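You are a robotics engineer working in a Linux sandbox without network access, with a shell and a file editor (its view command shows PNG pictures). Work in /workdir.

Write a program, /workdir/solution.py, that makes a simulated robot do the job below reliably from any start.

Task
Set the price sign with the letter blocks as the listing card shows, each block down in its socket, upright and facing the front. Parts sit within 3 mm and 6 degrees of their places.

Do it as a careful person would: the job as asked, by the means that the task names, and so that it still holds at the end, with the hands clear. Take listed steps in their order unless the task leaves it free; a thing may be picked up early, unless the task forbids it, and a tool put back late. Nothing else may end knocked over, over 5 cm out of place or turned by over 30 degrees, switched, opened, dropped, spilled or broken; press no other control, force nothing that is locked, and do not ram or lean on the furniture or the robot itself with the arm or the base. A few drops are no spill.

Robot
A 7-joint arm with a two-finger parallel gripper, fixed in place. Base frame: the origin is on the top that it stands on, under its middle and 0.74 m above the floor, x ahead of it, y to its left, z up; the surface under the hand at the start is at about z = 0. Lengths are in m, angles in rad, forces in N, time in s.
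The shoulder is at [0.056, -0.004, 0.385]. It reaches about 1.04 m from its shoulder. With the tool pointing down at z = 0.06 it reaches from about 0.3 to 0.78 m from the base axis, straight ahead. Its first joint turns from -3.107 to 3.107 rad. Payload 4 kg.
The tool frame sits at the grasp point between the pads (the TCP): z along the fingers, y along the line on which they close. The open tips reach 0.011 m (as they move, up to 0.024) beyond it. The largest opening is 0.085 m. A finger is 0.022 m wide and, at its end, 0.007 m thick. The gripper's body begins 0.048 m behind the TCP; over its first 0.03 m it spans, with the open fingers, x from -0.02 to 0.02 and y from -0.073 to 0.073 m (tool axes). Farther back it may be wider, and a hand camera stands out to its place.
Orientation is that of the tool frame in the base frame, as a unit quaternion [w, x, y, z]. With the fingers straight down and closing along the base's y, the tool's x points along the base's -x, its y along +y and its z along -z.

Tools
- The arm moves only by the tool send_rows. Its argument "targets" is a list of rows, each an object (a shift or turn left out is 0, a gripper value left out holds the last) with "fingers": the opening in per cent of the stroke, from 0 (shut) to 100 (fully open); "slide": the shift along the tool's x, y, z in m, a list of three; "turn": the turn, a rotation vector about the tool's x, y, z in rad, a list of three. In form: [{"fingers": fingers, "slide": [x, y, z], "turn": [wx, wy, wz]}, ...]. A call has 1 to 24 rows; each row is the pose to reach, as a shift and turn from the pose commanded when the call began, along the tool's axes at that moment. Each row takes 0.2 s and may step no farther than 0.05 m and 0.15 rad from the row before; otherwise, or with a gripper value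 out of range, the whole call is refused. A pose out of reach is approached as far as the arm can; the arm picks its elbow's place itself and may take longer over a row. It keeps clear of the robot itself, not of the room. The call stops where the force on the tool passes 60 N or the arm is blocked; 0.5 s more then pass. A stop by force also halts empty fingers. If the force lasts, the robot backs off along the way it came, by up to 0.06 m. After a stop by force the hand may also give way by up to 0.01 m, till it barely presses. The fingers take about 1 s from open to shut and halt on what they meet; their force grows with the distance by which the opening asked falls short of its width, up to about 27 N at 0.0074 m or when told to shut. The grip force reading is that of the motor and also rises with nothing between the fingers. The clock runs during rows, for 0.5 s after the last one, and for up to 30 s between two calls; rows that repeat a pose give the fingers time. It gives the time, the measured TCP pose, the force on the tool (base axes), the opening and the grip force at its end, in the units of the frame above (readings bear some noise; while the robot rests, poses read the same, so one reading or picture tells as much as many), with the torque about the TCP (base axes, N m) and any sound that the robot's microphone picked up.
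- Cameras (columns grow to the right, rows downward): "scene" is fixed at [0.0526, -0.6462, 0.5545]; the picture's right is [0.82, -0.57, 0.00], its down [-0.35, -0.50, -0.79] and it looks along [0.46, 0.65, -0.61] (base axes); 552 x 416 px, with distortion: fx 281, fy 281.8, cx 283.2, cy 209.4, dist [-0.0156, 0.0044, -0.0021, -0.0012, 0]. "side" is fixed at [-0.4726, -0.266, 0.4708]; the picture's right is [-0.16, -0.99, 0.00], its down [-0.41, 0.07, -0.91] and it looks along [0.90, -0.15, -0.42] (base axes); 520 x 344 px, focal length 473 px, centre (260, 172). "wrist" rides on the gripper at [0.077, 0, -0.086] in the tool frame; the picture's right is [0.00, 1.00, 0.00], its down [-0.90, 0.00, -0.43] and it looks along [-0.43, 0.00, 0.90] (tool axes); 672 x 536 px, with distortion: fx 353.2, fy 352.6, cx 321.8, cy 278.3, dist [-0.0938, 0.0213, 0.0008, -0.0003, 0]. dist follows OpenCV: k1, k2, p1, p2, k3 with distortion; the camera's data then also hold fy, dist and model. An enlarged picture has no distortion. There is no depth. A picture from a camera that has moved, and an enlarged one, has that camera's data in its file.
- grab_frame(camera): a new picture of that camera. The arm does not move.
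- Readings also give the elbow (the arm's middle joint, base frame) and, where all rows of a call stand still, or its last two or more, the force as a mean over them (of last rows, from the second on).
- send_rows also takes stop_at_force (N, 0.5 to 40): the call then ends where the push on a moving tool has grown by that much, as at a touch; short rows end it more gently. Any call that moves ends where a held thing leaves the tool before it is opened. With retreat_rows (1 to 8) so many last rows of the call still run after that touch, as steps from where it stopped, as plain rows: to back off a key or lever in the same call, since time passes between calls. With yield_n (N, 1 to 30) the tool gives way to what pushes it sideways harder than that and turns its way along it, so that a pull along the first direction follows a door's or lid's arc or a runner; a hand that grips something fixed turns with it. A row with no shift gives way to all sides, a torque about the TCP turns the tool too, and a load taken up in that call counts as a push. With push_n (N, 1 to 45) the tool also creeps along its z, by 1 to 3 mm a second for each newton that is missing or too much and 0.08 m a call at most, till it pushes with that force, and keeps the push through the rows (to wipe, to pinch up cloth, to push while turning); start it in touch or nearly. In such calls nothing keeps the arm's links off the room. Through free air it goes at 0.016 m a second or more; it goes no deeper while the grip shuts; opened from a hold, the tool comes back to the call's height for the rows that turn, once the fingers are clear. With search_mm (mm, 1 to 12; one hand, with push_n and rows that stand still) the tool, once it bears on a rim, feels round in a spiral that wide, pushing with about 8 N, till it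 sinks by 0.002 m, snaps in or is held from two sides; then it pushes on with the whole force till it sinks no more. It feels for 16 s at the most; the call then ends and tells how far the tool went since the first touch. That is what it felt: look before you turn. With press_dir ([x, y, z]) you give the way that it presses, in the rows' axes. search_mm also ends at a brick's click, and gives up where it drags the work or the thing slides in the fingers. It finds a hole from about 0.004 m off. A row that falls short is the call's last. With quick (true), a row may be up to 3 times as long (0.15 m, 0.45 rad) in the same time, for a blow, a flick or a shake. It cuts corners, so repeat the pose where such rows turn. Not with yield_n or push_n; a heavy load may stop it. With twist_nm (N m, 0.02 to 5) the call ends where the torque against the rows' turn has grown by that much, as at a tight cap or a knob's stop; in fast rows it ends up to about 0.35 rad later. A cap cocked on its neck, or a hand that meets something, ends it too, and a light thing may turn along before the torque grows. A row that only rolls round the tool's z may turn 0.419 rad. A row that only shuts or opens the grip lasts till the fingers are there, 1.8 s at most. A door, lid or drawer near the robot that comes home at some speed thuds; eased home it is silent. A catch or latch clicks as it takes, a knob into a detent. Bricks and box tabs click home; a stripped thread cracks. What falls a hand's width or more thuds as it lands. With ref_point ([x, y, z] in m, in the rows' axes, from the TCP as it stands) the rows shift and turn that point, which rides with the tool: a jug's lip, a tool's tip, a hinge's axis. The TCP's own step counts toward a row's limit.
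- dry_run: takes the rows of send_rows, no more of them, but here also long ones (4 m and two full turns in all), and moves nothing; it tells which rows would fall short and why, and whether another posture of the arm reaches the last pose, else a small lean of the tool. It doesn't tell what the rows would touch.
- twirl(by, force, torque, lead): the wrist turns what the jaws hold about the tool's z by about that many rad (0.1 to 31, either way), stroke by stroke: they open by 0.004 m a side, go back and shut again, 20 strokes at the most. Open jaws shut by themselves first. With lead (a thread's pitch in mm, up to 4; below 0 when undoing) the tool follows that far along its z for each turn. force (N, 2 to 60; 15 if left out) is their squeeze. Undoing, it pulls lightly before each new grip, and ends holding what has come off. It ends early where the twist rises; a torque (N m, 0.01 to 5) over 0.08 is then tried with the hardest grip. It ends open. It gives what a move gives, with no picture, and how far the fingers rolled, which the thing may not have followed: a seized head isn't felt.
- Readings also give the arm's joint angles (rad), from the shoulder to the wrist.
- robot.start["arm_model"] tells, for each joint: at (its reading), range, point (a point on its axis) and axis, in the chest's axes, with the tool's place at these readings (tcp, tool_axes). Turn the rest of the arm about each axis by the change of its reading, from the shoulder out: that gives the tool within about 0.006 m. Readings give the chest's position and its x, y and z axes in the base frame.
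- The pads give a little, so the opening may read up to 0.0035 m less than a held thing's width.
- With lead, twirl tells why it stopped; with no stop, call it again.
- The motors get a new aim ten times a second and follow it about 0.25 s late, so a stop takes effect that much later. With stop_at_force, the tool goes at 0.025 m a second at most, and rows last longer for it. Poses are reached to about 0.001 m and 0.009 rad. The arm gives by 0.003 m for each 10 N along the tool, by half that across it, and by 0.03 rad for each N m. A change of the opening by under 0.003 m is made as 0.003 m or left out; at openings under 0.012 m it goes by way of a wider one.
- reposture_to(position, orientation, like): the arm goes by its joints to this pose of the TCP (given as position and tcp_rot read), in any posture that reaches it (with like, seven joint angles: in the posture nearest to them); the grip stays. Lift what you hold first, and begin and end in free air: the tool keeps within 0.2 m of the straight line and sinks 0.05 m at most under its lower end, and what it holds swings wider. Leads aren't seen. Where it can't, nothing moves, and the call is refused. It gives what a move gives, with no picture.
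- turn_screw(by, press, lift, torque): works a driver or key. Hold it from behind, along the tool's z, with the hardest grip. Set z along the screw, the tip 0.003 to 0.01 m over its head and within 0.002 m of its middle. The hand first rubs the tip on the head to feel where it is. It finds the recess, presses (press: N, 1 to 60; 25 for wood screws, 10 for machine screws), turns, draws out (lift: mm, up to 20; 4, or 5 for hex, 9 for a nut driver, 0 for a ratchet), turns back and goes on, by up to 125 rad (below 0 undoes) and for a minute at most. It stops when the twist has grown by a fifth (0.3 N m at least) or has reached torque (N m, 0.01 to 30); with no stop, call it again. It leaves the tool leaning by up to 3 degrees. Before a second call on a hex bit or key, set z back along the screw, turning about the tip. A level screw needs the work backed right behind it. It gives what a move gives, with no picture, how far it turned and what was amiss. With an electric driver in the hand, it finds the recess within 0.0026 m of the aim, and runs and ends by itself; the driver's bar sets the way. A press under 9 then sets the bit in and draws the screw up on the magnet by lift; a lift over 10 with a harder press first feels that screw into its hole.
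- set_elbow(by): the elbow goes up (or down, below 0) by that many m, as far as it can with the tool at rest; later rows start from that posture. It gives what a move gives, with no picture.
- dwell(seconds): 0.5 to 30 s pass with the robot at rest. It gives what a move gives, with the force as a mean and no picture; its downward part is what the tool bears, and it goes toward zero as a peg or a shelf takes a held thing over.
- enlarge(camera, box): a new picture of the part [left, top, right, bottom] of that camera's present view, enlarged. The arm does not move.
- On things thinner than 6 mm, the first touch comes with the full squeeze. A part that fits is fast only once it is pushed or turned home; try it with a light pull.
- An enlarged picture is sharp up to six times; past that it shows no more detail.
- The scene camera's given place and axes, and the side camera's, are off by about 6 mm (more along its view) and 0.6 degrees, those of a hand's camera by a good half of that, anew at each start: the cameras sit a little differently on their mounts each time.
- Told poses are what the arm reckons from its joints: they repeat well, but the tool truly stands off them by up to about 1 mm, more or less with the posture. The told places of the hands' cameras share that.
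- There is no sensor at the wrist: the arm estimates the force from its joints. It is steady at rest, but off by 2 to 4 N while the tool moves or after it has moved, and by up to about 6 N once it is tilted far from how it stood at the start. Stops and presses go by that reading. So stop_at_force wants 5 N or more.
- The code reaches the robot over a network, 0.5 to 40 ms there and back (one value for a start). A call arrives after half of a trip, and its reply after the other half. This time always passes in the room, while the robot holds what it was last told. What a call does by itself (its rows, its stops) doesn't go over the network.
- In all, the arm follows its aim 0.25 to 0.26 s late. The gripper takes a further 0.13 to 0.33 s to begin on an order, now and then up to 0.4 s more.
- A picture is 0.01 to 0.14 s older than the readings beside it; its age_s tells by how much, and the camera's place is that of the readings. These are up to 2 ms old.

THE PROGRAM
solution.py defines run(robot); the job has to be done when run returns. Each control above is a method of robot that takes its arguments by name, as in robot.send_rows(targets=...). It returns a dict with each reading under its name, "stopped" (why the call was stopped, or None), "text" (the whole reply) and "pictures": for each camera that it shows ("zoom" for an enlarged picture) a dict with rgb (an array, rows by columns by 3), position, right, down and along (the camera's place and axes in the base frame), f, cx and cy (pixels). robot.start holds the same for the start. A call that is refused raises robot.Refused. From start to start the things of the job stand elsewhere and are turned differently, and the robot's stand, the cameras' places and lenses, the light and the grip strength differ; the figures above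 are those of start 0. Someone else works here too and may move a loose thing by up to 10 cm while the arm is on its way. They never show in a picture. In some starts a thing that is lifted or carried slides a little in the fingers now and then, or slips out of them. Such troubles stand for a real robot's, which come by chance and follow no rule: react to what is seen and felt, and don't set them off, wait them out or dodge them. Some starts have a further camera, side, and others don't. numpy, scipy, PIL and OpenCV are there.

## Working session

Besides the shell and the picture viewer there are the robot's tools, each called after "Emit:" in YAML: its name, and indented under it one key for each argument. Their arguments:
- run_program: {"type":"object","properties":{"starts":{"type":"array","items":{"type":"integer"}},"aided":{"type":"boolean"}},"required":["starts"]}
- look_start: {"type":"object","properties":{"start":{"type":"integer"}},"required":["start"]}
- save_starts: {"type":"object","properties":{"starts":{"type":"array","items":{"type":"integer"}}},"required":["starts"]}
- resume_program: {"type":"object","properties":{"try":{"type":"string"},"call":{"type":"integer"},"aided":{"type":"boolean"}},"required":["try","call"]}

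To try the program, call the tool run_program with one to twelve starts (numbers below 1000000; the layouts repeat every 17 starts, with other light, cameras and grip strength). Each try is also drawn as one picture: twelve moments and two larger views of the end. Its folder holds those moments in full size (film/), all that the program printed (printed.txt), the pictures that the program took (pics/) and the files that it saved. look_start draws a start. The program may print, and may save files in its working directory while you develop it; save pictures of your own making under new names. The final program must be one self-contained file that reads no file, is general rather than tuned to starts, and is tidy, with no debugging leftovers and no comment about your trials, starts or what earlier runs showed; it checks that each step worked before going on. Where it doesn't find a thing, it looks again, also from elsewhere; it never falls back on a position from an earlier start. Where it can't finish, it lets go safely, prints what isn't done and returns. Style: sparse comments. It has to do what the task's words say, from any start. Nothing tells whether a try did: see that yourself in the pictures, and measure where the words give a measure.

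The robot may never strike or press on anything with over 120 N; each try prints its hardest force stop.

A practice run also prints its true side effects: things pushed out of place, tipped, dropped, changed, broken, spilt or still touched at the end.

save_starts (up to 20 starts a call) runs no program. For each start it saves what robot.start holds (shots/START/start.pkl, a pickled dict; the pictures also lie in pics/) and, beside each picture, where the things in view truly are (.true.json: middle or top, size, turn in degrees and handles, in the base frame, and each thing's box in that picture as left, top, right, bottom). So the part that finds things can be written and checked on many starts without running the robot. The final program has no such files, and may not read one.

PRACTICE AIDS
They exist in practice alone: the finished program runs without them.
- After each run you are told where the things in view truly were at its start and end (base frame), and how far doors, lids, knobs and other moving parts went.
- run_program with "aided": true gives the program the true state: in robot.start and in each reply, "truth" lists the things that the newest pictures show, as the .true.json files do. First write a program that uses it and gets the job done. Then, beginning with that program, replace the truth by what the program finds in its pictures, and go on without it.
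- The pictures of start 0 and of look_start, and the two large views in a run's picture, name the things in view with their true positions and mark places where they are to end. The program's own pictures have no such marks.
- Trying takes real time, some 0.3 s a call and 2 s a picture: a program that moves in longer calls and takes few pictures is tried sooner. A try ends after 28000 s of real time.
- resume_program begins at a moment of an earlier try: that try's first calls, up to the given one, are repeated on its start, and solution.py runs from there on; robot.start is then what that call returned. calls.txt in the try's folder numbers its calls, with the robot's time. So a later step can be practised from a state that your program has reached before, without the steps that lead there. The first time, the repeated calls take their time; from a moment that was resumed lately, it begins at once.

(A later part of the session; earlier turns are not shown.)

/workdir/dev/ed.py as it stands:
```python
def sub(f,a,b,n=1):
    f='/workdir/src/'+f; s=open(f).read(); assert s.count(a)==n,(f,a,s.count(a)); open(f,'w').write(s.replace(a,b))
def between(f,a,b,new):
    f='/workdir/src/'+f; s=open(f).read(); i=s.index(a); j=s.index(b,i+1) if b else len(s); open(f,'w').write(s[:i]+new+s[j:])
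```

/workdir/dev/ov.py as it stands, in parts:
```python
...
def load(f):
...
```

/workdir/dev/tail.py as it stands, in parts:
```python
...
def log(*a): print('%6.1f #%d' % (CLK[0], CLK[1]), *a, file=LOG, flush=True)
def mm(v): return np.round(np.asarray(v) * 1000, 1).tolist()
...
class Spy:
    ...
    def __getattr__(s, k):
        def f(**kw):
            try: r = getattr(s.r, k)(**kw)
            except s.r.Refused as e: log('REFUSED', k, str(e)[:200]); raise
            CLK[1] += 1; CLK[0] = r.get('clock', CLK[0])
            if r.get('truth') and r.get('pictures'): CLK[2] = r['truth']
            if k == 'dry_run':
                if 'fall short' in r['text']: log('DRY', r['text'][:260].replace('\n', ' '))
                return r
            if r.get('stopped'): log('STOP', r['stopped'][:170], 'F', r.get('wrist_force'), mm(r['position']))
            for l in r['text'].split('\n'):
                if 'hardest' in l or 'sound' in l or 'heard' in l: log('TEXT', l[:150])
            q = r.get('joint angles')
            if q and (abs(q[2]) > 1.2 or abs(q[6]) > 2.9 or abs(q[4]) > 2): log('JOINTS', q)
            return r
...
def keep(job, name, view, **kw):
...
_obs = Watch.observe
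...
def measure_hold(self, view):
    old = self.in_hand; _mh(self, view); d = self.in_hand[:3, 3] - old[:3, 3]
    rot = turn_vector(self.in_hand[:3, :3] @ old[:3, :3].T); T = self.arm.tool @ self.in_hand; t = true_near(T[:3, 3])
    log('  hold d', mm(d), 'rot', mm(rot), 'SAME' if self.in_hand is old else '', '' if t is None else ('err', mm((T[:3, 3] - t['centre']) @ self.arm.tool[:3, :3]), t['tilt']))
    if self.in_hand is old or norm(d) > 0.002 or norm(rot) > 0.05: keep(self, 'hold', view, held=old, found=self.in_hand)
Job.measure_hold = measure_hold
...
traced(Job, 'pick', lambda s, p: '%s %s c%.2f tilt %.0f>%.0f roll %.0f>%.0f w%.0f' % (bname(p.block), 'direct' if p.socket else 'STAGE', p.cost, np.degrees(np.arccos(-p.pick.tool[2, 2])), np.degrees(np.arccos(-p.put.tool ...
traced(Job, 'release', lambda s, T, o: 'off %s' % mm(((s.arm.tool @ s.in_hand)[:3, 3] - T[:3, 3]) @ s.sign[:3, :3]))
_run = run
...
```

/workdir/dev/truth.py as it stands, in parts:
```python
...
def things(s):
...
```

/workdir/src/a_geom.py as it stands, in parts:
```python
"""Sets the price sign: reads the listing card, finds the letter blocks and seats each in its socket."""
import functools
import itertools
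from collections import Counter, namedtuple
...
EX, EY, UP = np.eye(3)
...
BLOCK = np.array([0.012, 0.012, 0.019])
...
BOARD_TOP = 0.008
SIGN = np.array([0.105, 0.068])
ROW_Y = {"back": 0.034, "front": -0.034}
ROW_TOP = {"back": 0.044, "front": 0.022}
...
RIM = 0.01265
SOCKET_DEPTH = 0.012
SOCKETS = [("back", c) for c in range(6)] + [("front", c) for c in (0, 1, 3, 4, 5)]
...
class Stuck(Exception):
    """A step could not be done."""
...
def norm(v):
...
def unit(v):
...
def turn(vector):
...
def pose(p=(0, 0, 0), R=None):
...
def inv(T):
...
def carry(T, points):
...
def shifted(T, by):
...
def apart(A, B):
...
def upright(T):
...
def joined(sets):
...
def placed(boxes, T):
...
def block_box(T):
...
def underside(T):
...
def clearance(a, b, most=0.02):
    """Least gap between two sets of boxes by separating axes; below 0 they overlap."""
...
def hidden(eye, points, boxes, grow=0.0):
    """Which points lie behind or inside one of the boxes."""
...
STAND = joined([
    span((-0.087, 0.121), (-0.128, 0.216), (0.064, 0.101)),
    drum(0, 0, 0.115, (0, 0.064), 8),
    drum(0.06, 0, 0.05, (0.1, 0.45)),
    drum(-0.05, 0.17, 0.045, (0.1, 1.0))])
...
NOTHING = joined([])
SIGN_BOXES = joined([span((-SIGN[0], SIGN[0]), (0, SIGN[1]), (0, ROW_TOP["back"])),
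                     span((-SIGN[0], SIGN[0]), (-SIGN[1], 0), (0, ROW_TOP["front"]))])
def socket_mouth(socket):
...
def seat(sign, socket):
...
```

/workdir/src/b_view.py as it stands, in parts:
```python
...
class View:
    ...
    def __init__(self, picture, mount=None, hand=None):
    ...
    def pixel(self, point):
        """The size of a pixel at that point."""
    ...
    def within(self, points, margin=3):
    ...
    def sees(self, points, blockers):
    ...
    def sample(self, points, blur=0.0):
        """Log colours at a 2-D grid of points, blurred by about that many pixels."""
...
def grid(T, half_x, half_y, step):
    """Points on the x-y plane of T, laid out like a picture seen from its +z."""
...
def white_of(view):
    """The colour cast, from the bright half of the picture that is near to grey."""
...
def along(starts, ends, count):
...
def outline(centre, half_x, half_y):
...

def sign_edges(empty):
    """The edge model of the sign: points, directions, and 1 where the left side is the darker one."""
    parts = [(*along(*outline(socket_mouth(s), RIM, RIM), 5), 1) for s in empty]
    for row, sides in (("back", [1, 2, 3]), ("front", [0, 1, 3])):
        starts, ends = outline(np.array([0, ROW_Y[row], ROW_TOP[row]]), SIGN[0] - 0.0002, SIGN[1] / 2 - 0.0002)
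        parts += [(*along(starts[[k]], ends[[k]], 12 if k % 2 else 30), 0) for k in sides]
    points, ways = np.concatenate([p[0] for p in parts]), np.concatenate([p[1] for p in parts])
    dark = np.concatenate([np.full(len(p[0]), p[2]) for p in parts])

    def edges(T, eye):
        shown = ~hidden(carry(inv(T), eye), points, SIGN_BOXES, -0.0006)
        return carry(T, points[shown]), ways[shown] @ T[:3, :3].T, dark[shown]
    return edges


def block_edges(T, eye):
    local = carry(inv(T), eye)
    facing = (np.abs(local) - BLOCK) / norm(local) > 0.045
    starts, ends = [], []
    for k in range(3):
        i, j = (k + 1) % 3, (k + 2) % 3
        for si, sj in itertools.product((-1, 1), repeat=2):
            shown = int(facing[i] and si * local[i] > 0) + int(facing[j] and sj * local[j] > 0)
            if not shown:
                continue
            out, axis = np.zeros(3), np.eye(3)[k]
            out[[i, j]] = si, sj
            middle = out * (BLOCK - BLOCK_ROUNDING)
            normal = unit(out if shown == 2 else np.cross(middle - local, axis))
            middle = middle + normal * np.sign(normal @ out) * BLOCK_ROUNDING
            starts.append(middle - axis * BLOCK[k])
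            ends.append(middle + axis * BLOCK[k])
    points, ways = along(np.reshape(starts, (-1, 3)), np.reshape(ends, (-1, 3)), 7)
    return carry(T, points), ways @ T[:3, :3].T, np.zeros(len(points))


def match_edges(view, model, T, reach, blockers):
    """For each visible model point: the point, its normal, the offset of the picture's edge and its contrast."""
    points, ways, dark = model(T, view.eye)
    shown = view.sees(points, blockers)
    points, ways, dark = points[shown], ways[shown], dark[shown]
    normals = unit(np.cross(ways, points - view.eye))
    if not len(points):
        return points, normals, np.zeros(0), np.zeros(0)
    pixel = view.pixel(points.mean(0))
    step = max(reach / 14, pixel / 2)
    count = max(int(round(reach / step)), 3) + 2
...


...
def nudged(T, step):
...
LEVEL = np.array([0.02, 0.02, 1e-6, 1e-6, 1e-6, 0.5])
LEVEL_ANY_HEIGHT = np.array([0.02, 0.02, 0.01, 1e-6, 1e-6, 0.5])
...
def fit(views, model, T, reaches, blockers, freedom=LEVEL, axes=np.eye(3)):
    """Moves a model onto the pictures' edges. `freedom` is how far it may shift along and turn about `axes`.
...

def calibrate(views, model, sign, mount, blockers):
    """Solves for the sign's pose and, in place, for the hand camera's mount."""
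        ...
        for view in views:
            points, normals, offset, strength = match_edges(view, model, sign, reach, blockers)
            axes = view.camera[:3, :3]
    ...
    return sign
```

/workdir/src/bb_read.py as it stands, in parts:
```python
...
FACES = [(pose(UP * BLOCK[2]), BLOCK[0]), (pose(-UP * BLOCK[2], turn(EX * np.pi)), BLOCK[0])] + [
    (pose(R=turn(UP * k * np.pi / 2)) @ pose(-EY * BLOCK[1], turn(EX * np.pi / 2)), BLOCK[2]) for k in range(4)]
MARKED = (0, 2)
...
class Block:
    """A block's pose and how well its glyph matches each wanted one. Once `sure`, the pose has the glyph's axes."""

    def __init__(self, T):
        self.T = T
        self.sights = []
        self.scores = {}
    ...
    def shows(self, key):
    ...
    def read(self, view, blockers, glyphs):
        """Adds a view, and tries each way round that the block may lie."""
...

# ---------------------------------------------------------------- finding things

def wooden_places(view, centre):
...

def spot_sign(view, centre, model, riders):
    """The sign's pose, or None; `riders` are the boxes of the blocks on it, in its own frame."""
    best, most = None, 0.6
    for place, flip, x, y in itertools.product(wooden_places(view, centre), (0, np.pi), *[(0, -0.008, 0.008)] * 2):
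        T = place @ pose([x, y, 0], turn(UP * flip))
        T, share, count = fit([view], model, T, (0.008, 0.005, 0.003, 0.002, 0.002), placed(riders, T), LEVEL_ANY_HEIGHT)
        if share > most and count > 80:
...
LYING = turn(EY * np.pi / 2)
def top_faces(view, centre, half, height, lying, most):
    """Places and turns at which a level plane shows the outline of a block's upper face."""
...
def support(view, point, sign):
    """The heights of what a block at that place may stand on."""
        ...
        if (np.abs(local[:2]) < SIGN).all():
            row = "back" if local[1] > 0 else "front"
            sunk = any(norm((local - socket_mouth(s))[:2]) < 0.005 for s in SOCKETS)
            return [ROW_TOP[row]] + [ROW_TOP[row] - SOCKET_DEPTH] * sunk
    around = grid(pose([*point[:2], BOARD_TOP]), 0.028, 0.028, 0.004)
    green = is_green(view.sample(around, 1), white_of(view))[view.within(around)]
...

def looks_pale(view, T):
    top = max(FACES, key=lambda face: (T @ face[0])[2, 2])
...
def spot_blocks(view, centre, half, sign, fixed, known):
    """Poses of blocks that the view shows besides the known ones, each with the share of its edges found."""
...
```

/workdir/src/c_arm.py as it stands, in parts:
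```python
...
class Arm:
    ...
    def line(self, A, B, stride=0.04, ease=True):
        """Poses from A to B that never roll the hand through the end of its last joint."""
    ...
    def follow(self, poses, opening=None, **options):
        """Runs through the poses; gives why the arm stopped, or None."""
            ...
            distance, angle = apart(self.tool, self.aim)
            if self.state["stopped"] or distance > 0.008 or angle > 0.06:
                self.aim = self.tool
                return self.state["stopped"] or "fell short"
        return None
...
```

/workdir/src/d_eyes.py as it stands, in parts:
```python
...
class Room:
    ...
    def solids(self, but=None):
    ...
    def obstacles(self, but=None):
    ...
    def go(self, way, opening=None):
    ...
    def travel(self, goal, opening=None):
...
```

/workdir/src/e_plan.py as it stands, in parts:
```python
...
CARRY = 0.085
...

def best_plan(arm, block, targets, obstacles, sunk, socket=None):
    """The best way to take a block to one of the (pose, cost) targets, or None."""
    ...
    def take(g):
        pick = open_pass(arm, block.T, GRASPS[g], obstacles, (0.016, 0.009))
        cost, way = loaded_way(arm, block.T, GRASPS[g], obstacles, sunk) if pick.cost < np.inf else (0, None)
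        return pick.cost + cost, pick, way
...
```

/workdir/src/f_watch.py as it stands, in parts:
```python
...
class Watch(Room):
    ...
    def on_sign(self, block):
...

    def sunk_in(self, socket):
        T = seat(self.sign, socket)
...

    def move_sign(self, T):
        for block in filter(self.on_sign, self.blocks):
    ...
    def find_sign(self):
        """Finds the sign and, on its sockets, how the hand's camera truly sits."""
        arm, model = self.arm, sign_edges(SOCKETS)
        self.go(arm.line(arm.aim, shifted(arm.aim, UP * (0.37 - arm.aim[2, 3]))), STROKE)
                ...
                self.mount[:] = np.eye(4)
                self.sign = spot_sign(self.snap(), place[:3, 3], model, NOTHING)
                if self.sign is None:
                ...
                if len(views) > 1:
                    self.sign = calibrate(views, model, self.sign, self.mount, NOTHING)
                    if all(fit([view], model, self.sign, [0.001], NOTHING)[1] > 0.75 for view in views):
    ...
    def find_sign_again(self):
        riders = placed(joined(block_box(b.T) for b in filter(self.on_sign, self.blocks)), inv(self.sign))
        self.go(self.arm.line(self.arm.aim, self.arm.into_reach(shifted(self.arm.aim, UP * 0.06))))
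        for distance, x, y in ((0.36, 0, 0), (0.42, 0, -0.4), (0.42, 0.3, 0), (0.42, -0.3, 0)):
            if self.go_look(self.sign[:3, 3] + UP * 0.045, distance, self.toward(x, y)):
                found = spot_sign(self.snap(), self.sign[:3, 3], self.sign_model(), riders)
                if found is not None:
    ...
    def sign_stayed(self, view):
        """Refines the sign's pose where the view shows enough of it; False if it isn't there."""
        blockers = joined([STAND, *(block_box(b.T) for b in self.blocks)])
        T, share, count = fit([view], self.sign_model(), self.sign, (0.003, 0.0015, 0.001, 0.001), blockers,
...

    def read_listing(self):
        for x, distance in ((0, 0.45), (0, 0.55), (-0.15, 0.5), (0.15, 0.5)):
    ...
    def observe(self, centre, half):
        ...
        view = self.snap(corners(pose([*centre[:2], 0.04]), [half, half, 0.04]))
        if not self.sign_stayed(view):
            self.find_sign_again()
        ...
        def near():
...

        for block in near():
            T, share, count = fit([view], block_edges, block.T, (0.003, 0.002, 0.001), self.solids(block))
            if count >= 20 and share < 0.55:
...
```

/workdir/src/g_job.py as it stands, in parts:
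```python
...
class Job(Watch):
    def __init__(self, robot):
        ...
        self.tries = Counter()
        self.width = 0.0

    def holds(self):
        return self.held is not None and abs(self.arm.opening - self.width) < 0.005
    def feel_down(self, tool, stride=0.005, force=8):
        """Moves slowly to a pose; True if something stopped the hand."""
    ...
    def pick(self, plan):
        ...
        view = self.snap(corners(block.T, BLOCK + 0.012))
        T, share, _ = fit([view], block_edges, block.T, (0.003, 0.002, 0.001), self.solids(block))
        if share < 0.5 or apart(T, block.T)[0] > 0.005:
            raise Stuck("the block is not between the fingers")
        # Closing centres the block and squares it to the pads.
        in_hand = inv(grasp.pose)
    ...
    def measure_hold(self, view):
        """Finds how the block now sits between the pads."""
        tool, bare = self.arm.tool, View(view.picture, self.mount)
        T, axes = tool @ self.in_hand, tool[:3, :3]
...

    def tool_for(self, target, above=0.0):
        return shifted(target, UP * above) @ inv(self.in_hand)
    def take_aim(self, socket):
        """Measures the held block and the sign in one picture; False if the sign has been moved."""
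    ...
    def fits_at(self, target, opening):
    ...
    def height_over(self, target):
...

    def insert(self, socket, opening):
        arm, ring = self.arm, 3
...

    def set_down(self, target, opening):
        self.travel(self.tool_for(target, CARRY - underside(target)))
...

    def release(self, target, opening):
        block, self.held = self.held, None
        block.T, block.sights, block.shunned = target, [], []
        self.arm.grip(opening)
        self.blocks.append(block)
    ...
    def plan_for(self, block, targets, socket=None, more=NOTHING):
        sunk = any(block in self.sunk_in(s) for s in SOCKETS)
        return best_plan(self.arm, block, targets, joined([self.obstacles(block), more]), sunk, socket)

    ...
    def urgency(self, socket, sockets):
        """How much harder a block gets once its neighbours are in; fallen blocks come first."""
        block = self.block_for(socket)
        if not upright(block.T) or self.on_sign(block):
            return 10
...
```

View /workdir/view/m.png

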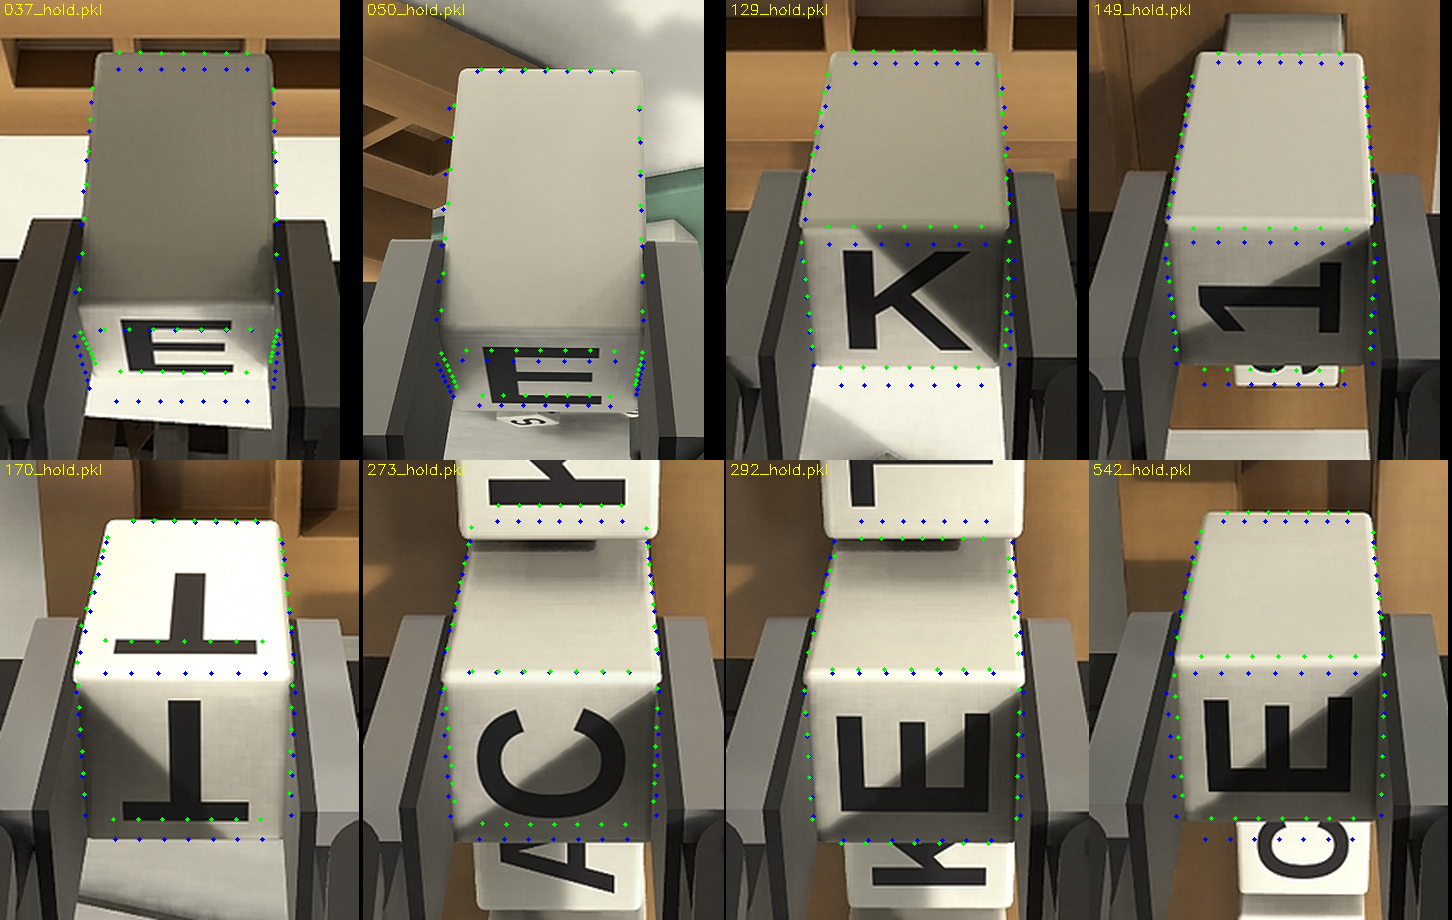

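```bash
cd /workdir; cat > dev/t_ghost.py <<'EOF'
import sys; sys.path.insert(0,'/workdir/dev')
from ov import *
rows=[]
fs=sorted(glob.glob('runs/008_start1/*_obs.pkl'))[:60]+sorted(glob.glob('runs/007_start*/*_board.pkl'))+sorted(glob.glob('runs/007_start*/*_drop.pkl'))
for f in fs:
    d,v=load(f); sign=d['sign']
    tr=[np.array(t['centre']) for t in d['truth'] if t['name'].endswith('block')]
    if 'drop' in f:
        for g in glob.glob(os.path.dirname(f)+'/*_drop.pkl'): tr+=[np.array(t['centre']) for t in pickle.load(open(g,'rb'))['truth'] if t['name'].endswith('block')]
    fixed=joined([STAND,placed(SIGN_BOXES,sign)])
    found=spot_blocks(v,d['centre'],d.get('half',0.13),sign,fixed,NOTHING)
    Ts=[T for T,_ in found]
    if 'blocks' in d: Ts+=[T for T in d['blocks'] if v.within(T[:3,3]) and all(norm(T[:3,3]-C[:3,3])>.004 for C in Ts)]
    rows.append((f,Ts,[min([norm(T[:3,3]-c) for c in tr],default=1) for T in Ts]))
pickle.dump(rows,open('/tmp/cands.pkl','wb'))
print(sum(len(r[1]) for r in rows),sum(e>.005 for r in rows for e in r[2]))
EOF
time python3 dev/t_ghost.py
cat > dev/t_ghost2.py <<'EOF'
import sys; sys.path.insert(0,'/workdir/dev')
from ov import *
out=[]
for f,Ts,es in pickle.load(open('/tmp/cands.pkl','rb')):
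    d,v=load(f); fixed=joined([STAND,placed(SIGN_BOXES,d['sign'])]); white=white_of(v)
    for T,e in zip(Ts,es):
        bl=joined([fixed]+[block_box(C) for C,ee in zip(Ts,es) if C is not T and ee<.005])
        A,share,count=fit([v],block_edges,T,(0.001,0.001),bl)
        if count<20 or share<0.55: continue
        p,n,o,c=match_edges(v,block_edges,A,0.0015,bl)
        pale=[];tints=[];lights=[]
        for F,half in FACES:
            P=A@F
            if unit(v.eye-P[:3,3])@P[:3,2]<0.12: continue
            g=grid(P,0.0095,half-0.0025,0.0019); s=v.sees(g.reshape(-1,3)+P[:3,2]*.0005,bl)
            if s.mean()<.25: continue
            col=v.sample(g,1).reshape(-1,3)[s]; col=col[col.mean(1)>=np.percentile(col.mean(1),35)]-white
            r,gg,b=col.T
            pale.append(np.mean((gg-r<0.12)&(r-b<0.42))); tints.append((np.median(gg-r),np.median(r-b))); lights.append(np.exp(np.median(col.mean(1))))
        out.append((e<.005,share,count,np.median(c),np.percentile(c,25),np.mean((c>0.04)&(abs(o)<.0008)),min(pale,default=0),max([t[0] for t in tints],default=0),max([t[1] for t in tints],default=0),min(lights,default=0),f[5:],np.round(A[:3,3]*1e3),e))
N='share count cmed c25 share2 pale g-r r-b light'.split()
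for flag in (True,False):
    a=np.array([o[1:10] for o in out if o[0]==flag]); print(flag,len(a))
    for q in (0,1,5,25,50,75,95,99,100): print('  %3d'%q,' '.join('%s %.2f'%(n,x) for n,x in zip(N,np.percentile(a,q,0))))
for o in out:
    if not o[0] and o[6]>0.7 and o[5]>0.55: print(np.round(o[1:10],2),*o[10:12],round(o[12]*1e3))
EOF
python3 dev/t_ghost2.py
```

```text
597 141
True 419
    0 share 0.57 count 20.00 cmed 0.04 c25 0.01 share2 0.35 pale 0.00 g-r -0.12 r-b -0.13 light 57.73
    1 share 0.61 count 21.00 cmed 0.07 c25 0.02 share2 0.50 pale 0.49 g-r -0.02 r-b -0.03 light 70.86
    5 share 0.76 count 28.00 cmed 0.11 c25 0.06 share2 0.72 pale 0.99 g-r -0.01 r-b -0.00 light 83.54
   25 share 0.94 count 41.00 cmed 0.20 c25 0.10 share2 0.88 pale 1.00 g-r -0.00 r-b 0.02 light 101.27
   50 share 0.98 count 49.00 cmed 0.29 c25 0.17 share2 0.96 pale 1.00 g-r 0.01 r-b 0.04 light 124.81
   75 share 1.00 count 63.00 cmed 0.38 c25 0.24 share2 1.00 pale 1.00 g-r 0.03 r-b 0.07 light 164.08
   95 share 1.00 count 63.00 cmed 0.57 c25 0.42 share2 1.00 pale 1.00 g-r 0.05 r-b 0.22 light 215.59
   99 share 1.00 count 63.00 cmed 0.75 c25 0.57 share2 1.00 pale 1.00 g-r 0.06 r-b 0.42 light 245.97
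  100 share 1.00 count 63.00 cmed 0.83 c25 0.72 share2 1.00 pale 1.00 g-r 0.18 r-b 0.47 light 261.59
False 104
    0 share 0.55 count 20.00 cmed 0.02 c25 0.01 share2 0.14 pale 0.00 g-r -0.25 r-b -0.15 light 0.00
    1 share 0.55 count 21.03 cmed 0.02 c25 0.01 share2 0.22 pale 0.00 g-r -0.20 r-b -0.15 light 1.64
    5 share 0.56 count 26.30 cmed 0.03 c25 0.01 share2 0.29 pale 0.00 g-r -0.03 r-b -0.13 light 60.51
   25 share 0.59 count 37.00 cmed 0.04 c25 0.02 share2 0.41 pale 0.03 g-r 0.00 r-b -0.09 light 76.88
   50 share 0.63 count 49.00 cmed 0.15 c25 0.02 share2 0.51 pale 0.34 g-r 0.04 r-b 0.00 light 104.30
   75 share 0.74 count 57.00 cmed 0.29 c25 0.08 share2 0.62 pale 1.00 g-r 0.18 r-b 0.04 light 130.14
   95 share 1.00 count 63.00 cmed 0.57 c25 0.30 share2 1.00 pale 1.00 g-r 0.20 r-b 0.50 light 201.10
   99 share 1.00 count 63.00 cmed 0.81 c25 0.38 share2 1.00 pale 1.00 g-r 0.21 r-b 0.58 light 258.74
  100 share 1.00 count 63.00 cmed 0.82 c25 0.51 share2 1.00 pale 1.00 g-r 0.21 r-b 0.64 light 261.08
[9.7000e-01 6.3000e+01 1.8000e-01 1.1000e-01 9.2000e-01 1.0000e+00
 2.0000e-02 2.0000e-02 1.4045e+02] 008_start1/058_obs.pkl [243.  72.  27.] 60
[1.000e+00 3.800e+01 2.500e-01 6.000e-02 9.500e-01 1.000e+00 2.000e-02
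 8.000e-02 1.162e+02] 008_start1/079_obs.pkl [228. -50.  27.] 62
[ 1.0000e+00  4.0000e+01  3.8000e-01  1.9000e-01  1.0000e+00  1.0000e+00
 -2.0000e-02  4.0000e-02  2.0112e+02] 008_start1/086_obs.pkl [175.  18.  27.] 60
[ 7.7000e-01  3.0000e+01  2.2000e-01  1.2000e-01  7.4000e-01  7.7000e-01
  2.0000e-02 -8.0000e-02  2.5856e+02] 008_start1/122_obs.pkl [296.  -1.  27.] 5
[ 9.2000e-01  4.9000e+01  4.8000e-01  2.6000e-01  9.0000e-01  1.0000e+00
  1.0000e-02 -1.0000e-02  2.5875e+02] 008_start1/298_obs.pkl [541.  45.  56.] 8
[ 7.6000e-01  4.9000e+01  3.9000e-01  2.0000e-01  7.8000e-01  1.0000e+00
  2.0000e-02 -4.0000e-02  2.6108e+02] 008_start1/298_obs.pkl [482.  33.  56.] 8
[ 6.2000e-01  2.9000e+01  4.5000e-01  3.1000e-01  5.8000e-01  1.0000e+00
 -4.0000e-02  7.0000e-02  1.5833e+02] 008_start1/317_obs.pkl [423.  22.  56.] 8
[ 8.0000e-01  4.9000e+01  7.3000e-01  2.4000e-01  7.8000e-01  7.6000e-01
 -1.0000e-02  1.4000e-01  1.1836e+02] 008_start1/317_obs.pkl [461.  24.  63.] 13
[9.8000e-01 4.9000e+01 1.8000e-01 8.0000e-02 9.2000e-01 1.0000e+00
 2.0000e-02 9.0000e-02 1.0318e+02] 008_start1/317_obs.pkl [655.  83.  27.] 116
[ 6.4000e-01  4.5000e+01  2.7000e-01  1.9000e-01  6.1000e-01  1.0000e+00
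 -5.0000e-02  1.3000e-01  1.0258e+02] 008_start1/323_obs.pkl [408.  17.  56.] 10
[ 8.1000e-01  6.3000e+01  3.4000e-01  3.1000e-01  9.4000e-01  1.0000e+00
  1.0000e-02 -1.0000e-02  2.1133e+02] 008_start1/326_obs.pkl [173.  18.  27.] 88
[ 5.700e-01  2.100e+01  6.000e-02  4.000e-02  5.700e-01  8.100e-01
 -9.000e-02  3.300e-01  7.924e+01] 008_start1/329_obs.pkl [404.  14.  44.] 8
[9.8000e-01 6.3000e+01 3.0000e-01 1.2000e-01 9.5000e-01 1.0000e+00
 5.0000e-02 5.0000e-02 1.2351e+02] 008_start1/329_obs.pkl [228. -50.  27.] 87
[ 6.3000e-01  4.9000e+01  8.1000e-01  1.0000e-02  6.1000e-01  1.0000e+00
 -0.0000e+00  0.0000e+00  1.2974e+02] 008_start1/341_obs.pkl [610. 226.  12.] 149
[  0.7   63.     0.55   0.17   0.6    1.    -0.     0.   161.55] 008_start1/372_obs.pkl [676. 209.  19.] 126
[9.80e-01 6.30e+01 2.20e-01 1.40e-01 9.70e-01 1.00e+00 3.00e-02 1.00e-02
 9.93e+01] 008_start1/426_obs.pkl [175.  18.  27.] 87
[1.00e+00 4.90e+01 3.70e-01 2.20e-01 1.00e+00 1.00e+00 6.00e-02 2.00e-02
 9.02e+01] 007_start0/05_board.pkl [209. -99.  27.] 60
[9.2000e-01 4.9000e+01 2.4000e-01 1.6000e-01 9.2000e-01 1.0000e+00
 4.0000e-02 2.0000e-02 1.2285e+02] 007_start3/05_board.pkl [245.  85.  27.] 62
[1.0000e+00 4.9000e+01 3.2000e-01 1.7000e-01 1.0000e+00 1.0000e+00
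 4.0000e-02 4.0000e-02 1.1021e+02] 007_start6/05_board.pkl [242. -31.  27.] 62
[1.0000e+00 4.9000e+01 2.7000e-01 1.4000e-01 1.0000e+00 1.0000e+00
 2.0000e-02 7.0000e-02 1.1985e+02] 007_start8/05_board.pkl [232. -49.  27.] 61
[ 9.6000e-01  2.8000e+01  3.8000e-01  2.8000e-01  8.9000e-01  1.0000e+00
 -0.0000e+00  1.0000e-02  1.9288e+02] 007_start6/14_drop.pkl [359.  47.  19.] 8
[ 6.6000e-01  3.2000e+01  1.5000e-01  1.0000e-02  5.6000e-01  1.0000e+00
  0.0000e+00 -0.0000e+00  1.7554e+02] 007_start6/14_drop.pkl [365.  -3.  12.] 49
[1.0000e+00 2.2000e+01 1.6000e-01 1.3000e-01 1.0000e+00 1.0000e+00
 2.0000e-02 0.0000e+00 1.3452e+02] 007_start6/15_drop.pkl [350.  45.  12.] 6
[7.3000e-01 3.7000e+01 1.9000e-01 3.0000e-02 5.9000e-01 1.0000e+00
 0.0000e+00 0.0000e+00 1.6753e+02] 007_start6/18_drop.pkl [349.  23.  27.] 28
[ 7.8000e-01  4.9000e+01  1.5000e-01  3.0000e-02  6.7000e-01  1.0000e+00
 -1.0000e-02  3.0000e-02  1.3118e+02] 007_start6/21_drop.pkl [355.  14.  20.] 33
real	1m39.140s
user	1m38.775s
sys	0m0.366s
```

```bash
cd /workdir; PYTHONPATH=dev python3 - <<'EOF'
from ed import *
sub('a_geom.py','import functools\n','import copy\nimport functools\n')
between('b_view.py','def sign_edges(','def block_edges(','')
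sub('b_view.py','def match_edges(','''def sign_edges(filled=()):
    """The edge model of the sign and the blocks in it: points, directions, and 1 where the left side is darker."""
    parts = [(*along(*outline(socket_mouth(s), RIM, RIM), 5), np.ones(20)) for s in SOCKETS if s not in filled]
    for row, sides in (("back", [1, 2, 3]), ("front", [0, 1, 3])):
        starts, ends = outline(np.array([0, ROW_Y[row], ROW_TOP[row]]), SIGN[0] - 0.0002, SIGN[1] / 2 - 0.0002)
        for k in sides:
            count = 14 if k % 2 else 44
            parts.append((*along(starts[[k]], ends[[k]], count), np.zeros(count)))
    seats = [seat(np.eye(4), s) for s in filled]
    solid = joined([SIGN_BOXES, *map(block_box, seats)])

    def edges(T, eye):
        eye = carry(inv(T), eye)
        points, ways, dark = map(np.concatenate, zip(*parts, *(block_edges(S, eye) for S in seats)))
        shown = ~hidden(eye, points, solid, -0.0008)
        return carry(T, points[shown]), ways[shown] @ T[:3, :3].T, dark[shown]
    return edges


def match_edges(''')
sub('b_view.py','def calibrate(views, model, sign, mount, blockers):','def calibrate(views, model, sign, mount):')
sub('b_view.py','match_edges(view, model, sign, reach, blockers)','match_edges(view, model, sign, reach, NOTHING)')
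sub('bb_read.py','''def spot_sign(view, centre, model, riders):
    """The sign's pose, or None; `riders` are the boxes of the blocks on it, in its own frame."""
''','''def spot_sign(view, centre, model):
''')
sub('bb_read.py','placed(riders, T), LEVEL_ANY_HEIGHT)','NOTHING, LEVEL_ANY_HEIGHT)')
sub('bb_read.py','''    def __init__(self, T):
        self.T = T
''','''    def __init__(self, T, socket=None):
        self.T = T
        self.socket = socket
''')
sub('bb_read.py','''# ---------------------------------------------------------------- finding things
''','''def inked(view, point):
    """The view with only the dark strokes left in it."""
    size = int(0.006 / view.pixel(point)) | 1
    light = cv2.GaussianBlur(view.levels[0].mean(2), (0, 0), 0.0002 / view.pixel(point))
    strokes = copy.copy(view)
    strokes.levels = {0: cv2.morphologyEx(light, cv2.MORPH_BLACKHAT, np.ones((size, size)))}
    return strokes


def take_print(view, T):
    """The glyphs that a block turns to the camera, as points in its frame and their ink; None if there is none."""
    eye = carry(inv(T), view.eye)
    faces = [grid(F, 0.0102, half - 0.002, 0.0004) for F, half in (FACES[k] for k in MARKED)
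             if unit(eye - F[:3, 3]) @ F[:3, 2] > 0.2]
    if not faces:
        return None
    points = np.concatenate(faces)
    return points, inked(view, T[:3, 3]).sample(carry(T, points))


def follow_print(view, T, axes, points, marks):
    """The pose of a gripped block that brings its glyphs onto the picture's, and how well they then match."""
    strokes = inked(view, T[:3, 3])
    freedom = np.array([0.002, 0.001, 0.004, 0.002, 0.03, 0.01])

    def moved(step):
        return nudged(T, np.concatenate([axes @ step[:3], axes @ step[3:]]))

    def plain(image, blur):
        image = cv2.GaussianBlur(np.minimum(image, np.percentile(image, 90)), (0, 0), blur).ravel()
        return unit(image - image.mean())

    def seen(step, blur):
        return plain(strokes.sample(carry(moved(step), points)), blur)

    wanted = plain(marks, 2.5)
    step = max((np.array([0, 0, z, 0, pitch, 0]) for z in np.arange(-12, 17) * 0.001 for pitch in (0, -0.25, 0.25)),
               key=lambda s: seen(s, 2.5) @ wanted - 0.15 * abs(s[4]))
    for blur in (2.5, 2.5, 2.5, 1.2, 1.2, 1.2, 1.2):
        wanted, now = plain(marks, blur), seen(step, blur)
        J = np.stack([(seen(step + d, blur) - seen(step - d, blur)) / 0.06 for d in np.diag(freedom) * 0.03], 1)
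        noise = max(0.1 * norm(wanted - now), 0.01)
        step = step + freedom * np.linalg.solve(J.T @ J + noise ** 2 * np.eye(6),
                                                J.T @ (wanted - now) - noise ** 2 * step / freedom)
    return moved(step), seen(step, blur) @ wanted


# ---------------------------------------------------------------- finding things
''')
between('bb_read.py','def looks_pale(',None,'''def looks_pale(view, T, blockers):
    """Whether each face in sight has a block's colour."""
    white = white_of(view)
    for F, half in FACES:
        face = T @ F
        points = grid(face, 0.0095, half - 0.0025, 0.0019)
        shown = view.sees(points.reshape(-1, 3) + face[:3, 2] * 0.0005, blockers)
        if unit(view.eye - face[:3, 3]) @ face[:3, 2] > 0.12 and shown.mean() > 0.25:
            colours = view.sample(points, 1).reshape(-1, 3)[shown]
            r, g, b = (colours[colours.mean(1) >= np.percentile(colours.mean(1), 35)] - white).T
            if np.mean((g - r < 0.12) & (r - b < 0.45) & (g > np.log(42))) < 0.7:
                return False
    return True


CLEARLY, HARDLY = 0.68, 0.42


def fit_block(view, T, blockers, reaches=(0.002, 0.001), freedom=LEVEL):
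    """A block's pose fitted to the view, and the share of its edges that show; None if too few are in sight."""
    T = fit([view], block_edges, T, reaches, blockers, freedom)[0]
    _, _, offsets, contrast = match_edges(view, block_edges, T, 0.0015, blockers)
    if len(offsets) < 20:
        return T, None
    return T, np.mean((np.abs(offsets) < max(0.0008, 1.2 * view.pixel(T[:3, 3]))) & (contrast > 0.035))


def block_at(view, T, blockers, **options):
    """The fitted pose and its share of edges if the view clearly shows a block there, else None."""
    T, share = fit_block(view, T, blockers, **options)
    return (T, share) if share and share > CLEARLY and looks_pale(view, T, blockers) else None


def spot_blocks(view, centre, half, sign, known):
    """Poses of the blocks that the view shows besides the known things."""
    found = []
    for lying, tops in ((False, (0.043, 0.056, 0.075)), (True, (0.027, 0.046, 0.068))):
        size = BLOCK[0] if lying else BLOCK[2]
        for height in tops:
            for top, angle, _ in top_faces(view, centre, half, height, lying, 24):
                if hidden(view.eye, top[None] - UP * 0.002, known)[0]:
                    continue
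                for ground in (0.0, BOARD_TOP, *ROW_TOP.values()):
                    at = view.eye + (top - view.eye) * (ground + 2 * size - view.eye[2]) / (top[2] - view.eye[2])
                    if abs(at[2] - height) < 0.012 and ground in support(view, at, sign):
                        T = pose(at - UP * size, turn(UP * angle) @ (LYING if lying else np.eye(3)))
                        found.append(fit_block(view, T, known))
    chosen = []
    for T, _ in sorted((f for f in found if f[1] and f[1] > HARDLY), key=lambda f: -f[1]):
        taken = joined([known, *map(block_box, chosen)])
        if clearance(block_box(T), taken) > -0.002 and not hidden(view.eye, T[None, :3, 3], taken)[0]:
            block = block_at(view, T, taken, reaches=(0.001, 0.001))
            if block:
                chosen.append(block[0])
    return chosen


''')
between('bb_read.py','''            row = "back" if local[1]''','    around = grid(','''            return [ROW_TOP["back" if local[1] > 0 else "front"]]
''')
sub('c_arm.py','''            if self.state["stopped"] or distance > 0.008 or angle > 0.06:
                self.aim = self.tool
''','''            if self.state["stopped"] or "push_n" in options or distance > 0.004 or angle > 0.03:
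                self.aim = self.tool
            if self.state["stopped"] or distance > 0.008 or angle > 0.06:
''')
between('f_watch.py','    def sunk_in(','    def move_sign(','''    def occupant(self, socket):
        return next((b for b in self.blocks if b.socket == socket), None)

    def is_set(self, socket):
        block = self.occupant(socket)
        return bool(block and block.sure and block.shows(socket) and apart(block.T, seat(self.sign, socket))[1] < 0.1)

    def block_for(self, socket):
        free = [b for b in self.blocks if b.socket in (None, socket) or not self.is_set(b.socket)]
        return max((b for b in free if b.shows(socket)), key=lambda b: b.scores[socket], default=None)

    def sign_model(self):
        return sign_edges([b.socket for b in self.blocks if b.socket])

''')
sub('f_watch.py','self.arm, sign_edges(SOCKETS)','self.arm, sign_edges()')
sub('f_watch.py','place[:3, 3], model, NOTHING)','place[:3, 3], model)')
sub('f_watch.py','self.mount, NOTHING)','self.mount)')
sub('f_watch.py','''        riders = placed(joined(block_box(b.T) for b in filter(self.on_sign, self.blocks)), inv(self.sign))
''','')
sub('f_watch.py','self.sign_model(), riders)','self.sign_model())')
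between('f_watch.py','        blockers = joined([STAND, *(block_box(b.T) for b in self.blocks)])','    def read_listing','''        model, blockers = self.sign_model(), joined(block_box(b.T) for b in self.blocks if not b.socket)
        T, share, count = fit([view], model, self.sign, (0.003, 0.0015, 0.001), blockers, LEVEL * [0.15, 0.15, 1, 1, 1, 0.04])
        if count < 40:
            return True
        if share < 0.8:
            far = fit([view], model, self.sign, (0.01, 0.006, 0.003, 0.0015, 0.001), blockers)
            T, share, _ = far if far[1] > share + 0.1 else (T, share, count)
        if share > 0.62:
            self.move_sign(T)
        return share > 0.62

''')
between('f_watch.py','        if not self.sign_stayed(view):','        for block in near():\n            if not block.sure','''        if norm((centre - self.sign[:3, 3])[:2]) < 0.13 and not self.sign_stayed(view):
            self.find_sign_again()
            raise Stuck("the sign has been moved")

        def close_by(T):
            return norm((T[:3, 3] - centre)[:2]) < 1.42 * half

        doubtful = []
        for block in [b for b in self.blocks if close_by(b.T)]:
            T, share = fit_block(view, block.T, self.solids(block), (0.003, 0.002, 0.001)[bool(block.socket):])
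            if share is None:
                continue
            if share < CLEARLY or (block.socket and apart(T, block.T)[0] > 0.0025):
                self.blocks.remove(block)
                doubtful += [block] * int(share > HARDLY and bool(block.scores) and apart(T, block.T)[0] < 0.0025)
            elif not block.socket:
                block.T = T
        for socket in SOCKETS:
            T = seat(self.sign, socket)
            if close_by(T) and socket not in [b.socket for b in self.blocks + doubtful]:
                found = block_at(view, T, self.solids())
                if found and apart(found[0], T)[0] < 0.002:
                    self.blocks.append(Block(T, socket))
        self.blocks += [b for b in doubtful if b.socket]
        self.blocks += [Block(T) for T in spot_blocks(view, centre, half, self.sign, joined([self.solids(), self.card]))]
        self.blocks += [b for b in doubtful if not b.socket and clearance(block_box(b.T), self.solids()) > -0.002]
''')
sub('f_watch.py','''        for block in near():
            if not block.sure''','''        for block in [b for b in self.blocks if close_by(b.T)]:
            if not block.sure''')
sub('g_job.py','''        self.width = 0.0
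''','''        self.width = 0.0
        self.glyph_print = None
''')
sub('g_job.py','''        T, share, _ = fit([view], block_edges, block.T, (0.003, 0.002, 0.001), self.solids(block))
        if share < 0.5 or apart(T, block.T)[0] > 0.005:
            raise Stuck("the block is not between the fingers")
''','''        T, share = fit_block(view, block.T, self.solids(block), (0.002, 0.0015, 0.001))
        if share is not None and share < HARDLY:
            raise Stuck("the block is not between the fingers")
        self.glyph_print = take_print(view, T)
''')
between('g_job.py','        tool, bare = ','    def tool_for','''        if self.glyph_print:
            tool = self.arm.tool
            T, match = follow_print(view, tool @ self.in_hand, tool[:3, :3], *self.glyph_print)
            if match > 0.7:
                self.in_hand = inv(tool) @ T

''')
between('g_job.py','    def insert(','    def set_down','''    def work_in(self, target):
        """From a touch on the rim: a light push with a small wiggle, then a feel round for the hole."""
        arm = self.arm
        wiggle = [shifted(arm.aim, turn(UP * k * np.pi / 3) @ EX * 0.001 * (2 < k < 10)) for k in range(13)]
        for poses, options in ((wiggle, {}), (None, {"search_mm": 4})):
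            if self.holds() and 0.003 < self.height_over(target) < SOCKET_DEPTH + 0.005:
                arm.follow(poses or [arm.aim] * 3, push_n=9, press_dir=(-arm.aim[2, :3]).tolist(), **options)
        if not self.holds():
            raise Stuck("the block slipped out")

    def insert(self, socket, opening):
        arm = self.arm

        def over_seat(height=None):
            target = seat(self.sign, socket)
            return self.tool_for(target, CARRY - underside(target) if height is None else height)

        for _ in range(5):
            self.travel(over_seat())
            if not self.take_aim(socket):
                self.find_sign_again()
                continue
            if not self.fits_at(seat(self.sign, socket), opening):
                break
            if apart(arm.aim, over_seat())[0] > 0.002:
                self.go(arm.line(arm.aim, over_seat(), 0.01))
            if not self.feel_down(over_seat(SOCKET_DEPTH + 0.009)) and self.take_aim(socket):
                self.feel_down(over_seat(SOCKET_DEPTH + 0.004), 0.002)
                self.feel_down(over_seat(-0.003), 0.003, 6)
                self.work_in(seat(self.sign, socket))
                if self.height_over(seat(self.sign, socket)) < 0.004:
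                    return self.release(seat(self.sign, socket), opening, socket)
            self.go(arm.line(arm.aim, shifted(arm.aim, UP * (over_seat()[2, 3] - arm.aim[2, 3])), 0.01))
        raise Stuck("the block did not go into its socket")

''')
sub('g_job.py','''    def release(self, target, opening):
        block, self.held = self.held, None
        block.T, block.sights, block.shunned = target, [], []
''','''    def release(self, target, opening, socket=None):
        block, self.held = self.held, None
        block.T, block.socket, block.sights, block.shunned = target, socket, [], []
''')
sub('g_job.py','''        sunk = any(block in self.sunk_in(s) for s in SOCKETS)
        return best_plan(self.arm, block, targets, joined([self.obstacles(block), more]), sunk, socket)''','''        return best_plan(self.arm, block, targets, joined([self.obstacles(block), more]), socket)''')
sub('e_plan.py','obstacles, sunk, socket=None):','obstacles, socket=None):')
sub('e_plan.py','obstacles, sunk) if','obstacles, block.socket) if')
sub('g_job.py','''        if not upright(block.T) or self.on_sign(block):''','''        if not upright(block.T) or self.on_sign(block) or not block.sure:''')
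sub('g_job.py','''fallen blocks come first''','''fallen and unclear blocks come first''')
s=open('dev/tail.py').read()
s=s.replace("lambda s, T, o: 'off","lambda s, T, o, k=None: 'off").replace("keep(self, 'hold', view, held=old, found=self.in_hand)","keep(self, 'hold', view, held=old, found=self.in_hand, gp=self.glyph_print)")
s=s.replace("r['stopped'][:170]","r['stopped'].replace('stopped in row ', '').replace('the force on the tool changed by as much as was asked', 'touch').split(';')[0]")
s=s.replace("            q = r.get('joint angles')","            if 'push_n' in kw: log('PUSH', kw.get('search_mm'), mm(r['position']), r.get('wrist_force'))\n            q = r.get('joint angles')")
open('dev/tail.py','w').write(s)
EOF
dev/mk.sh dev/tail.py
```

```text
1688 solution.py
```

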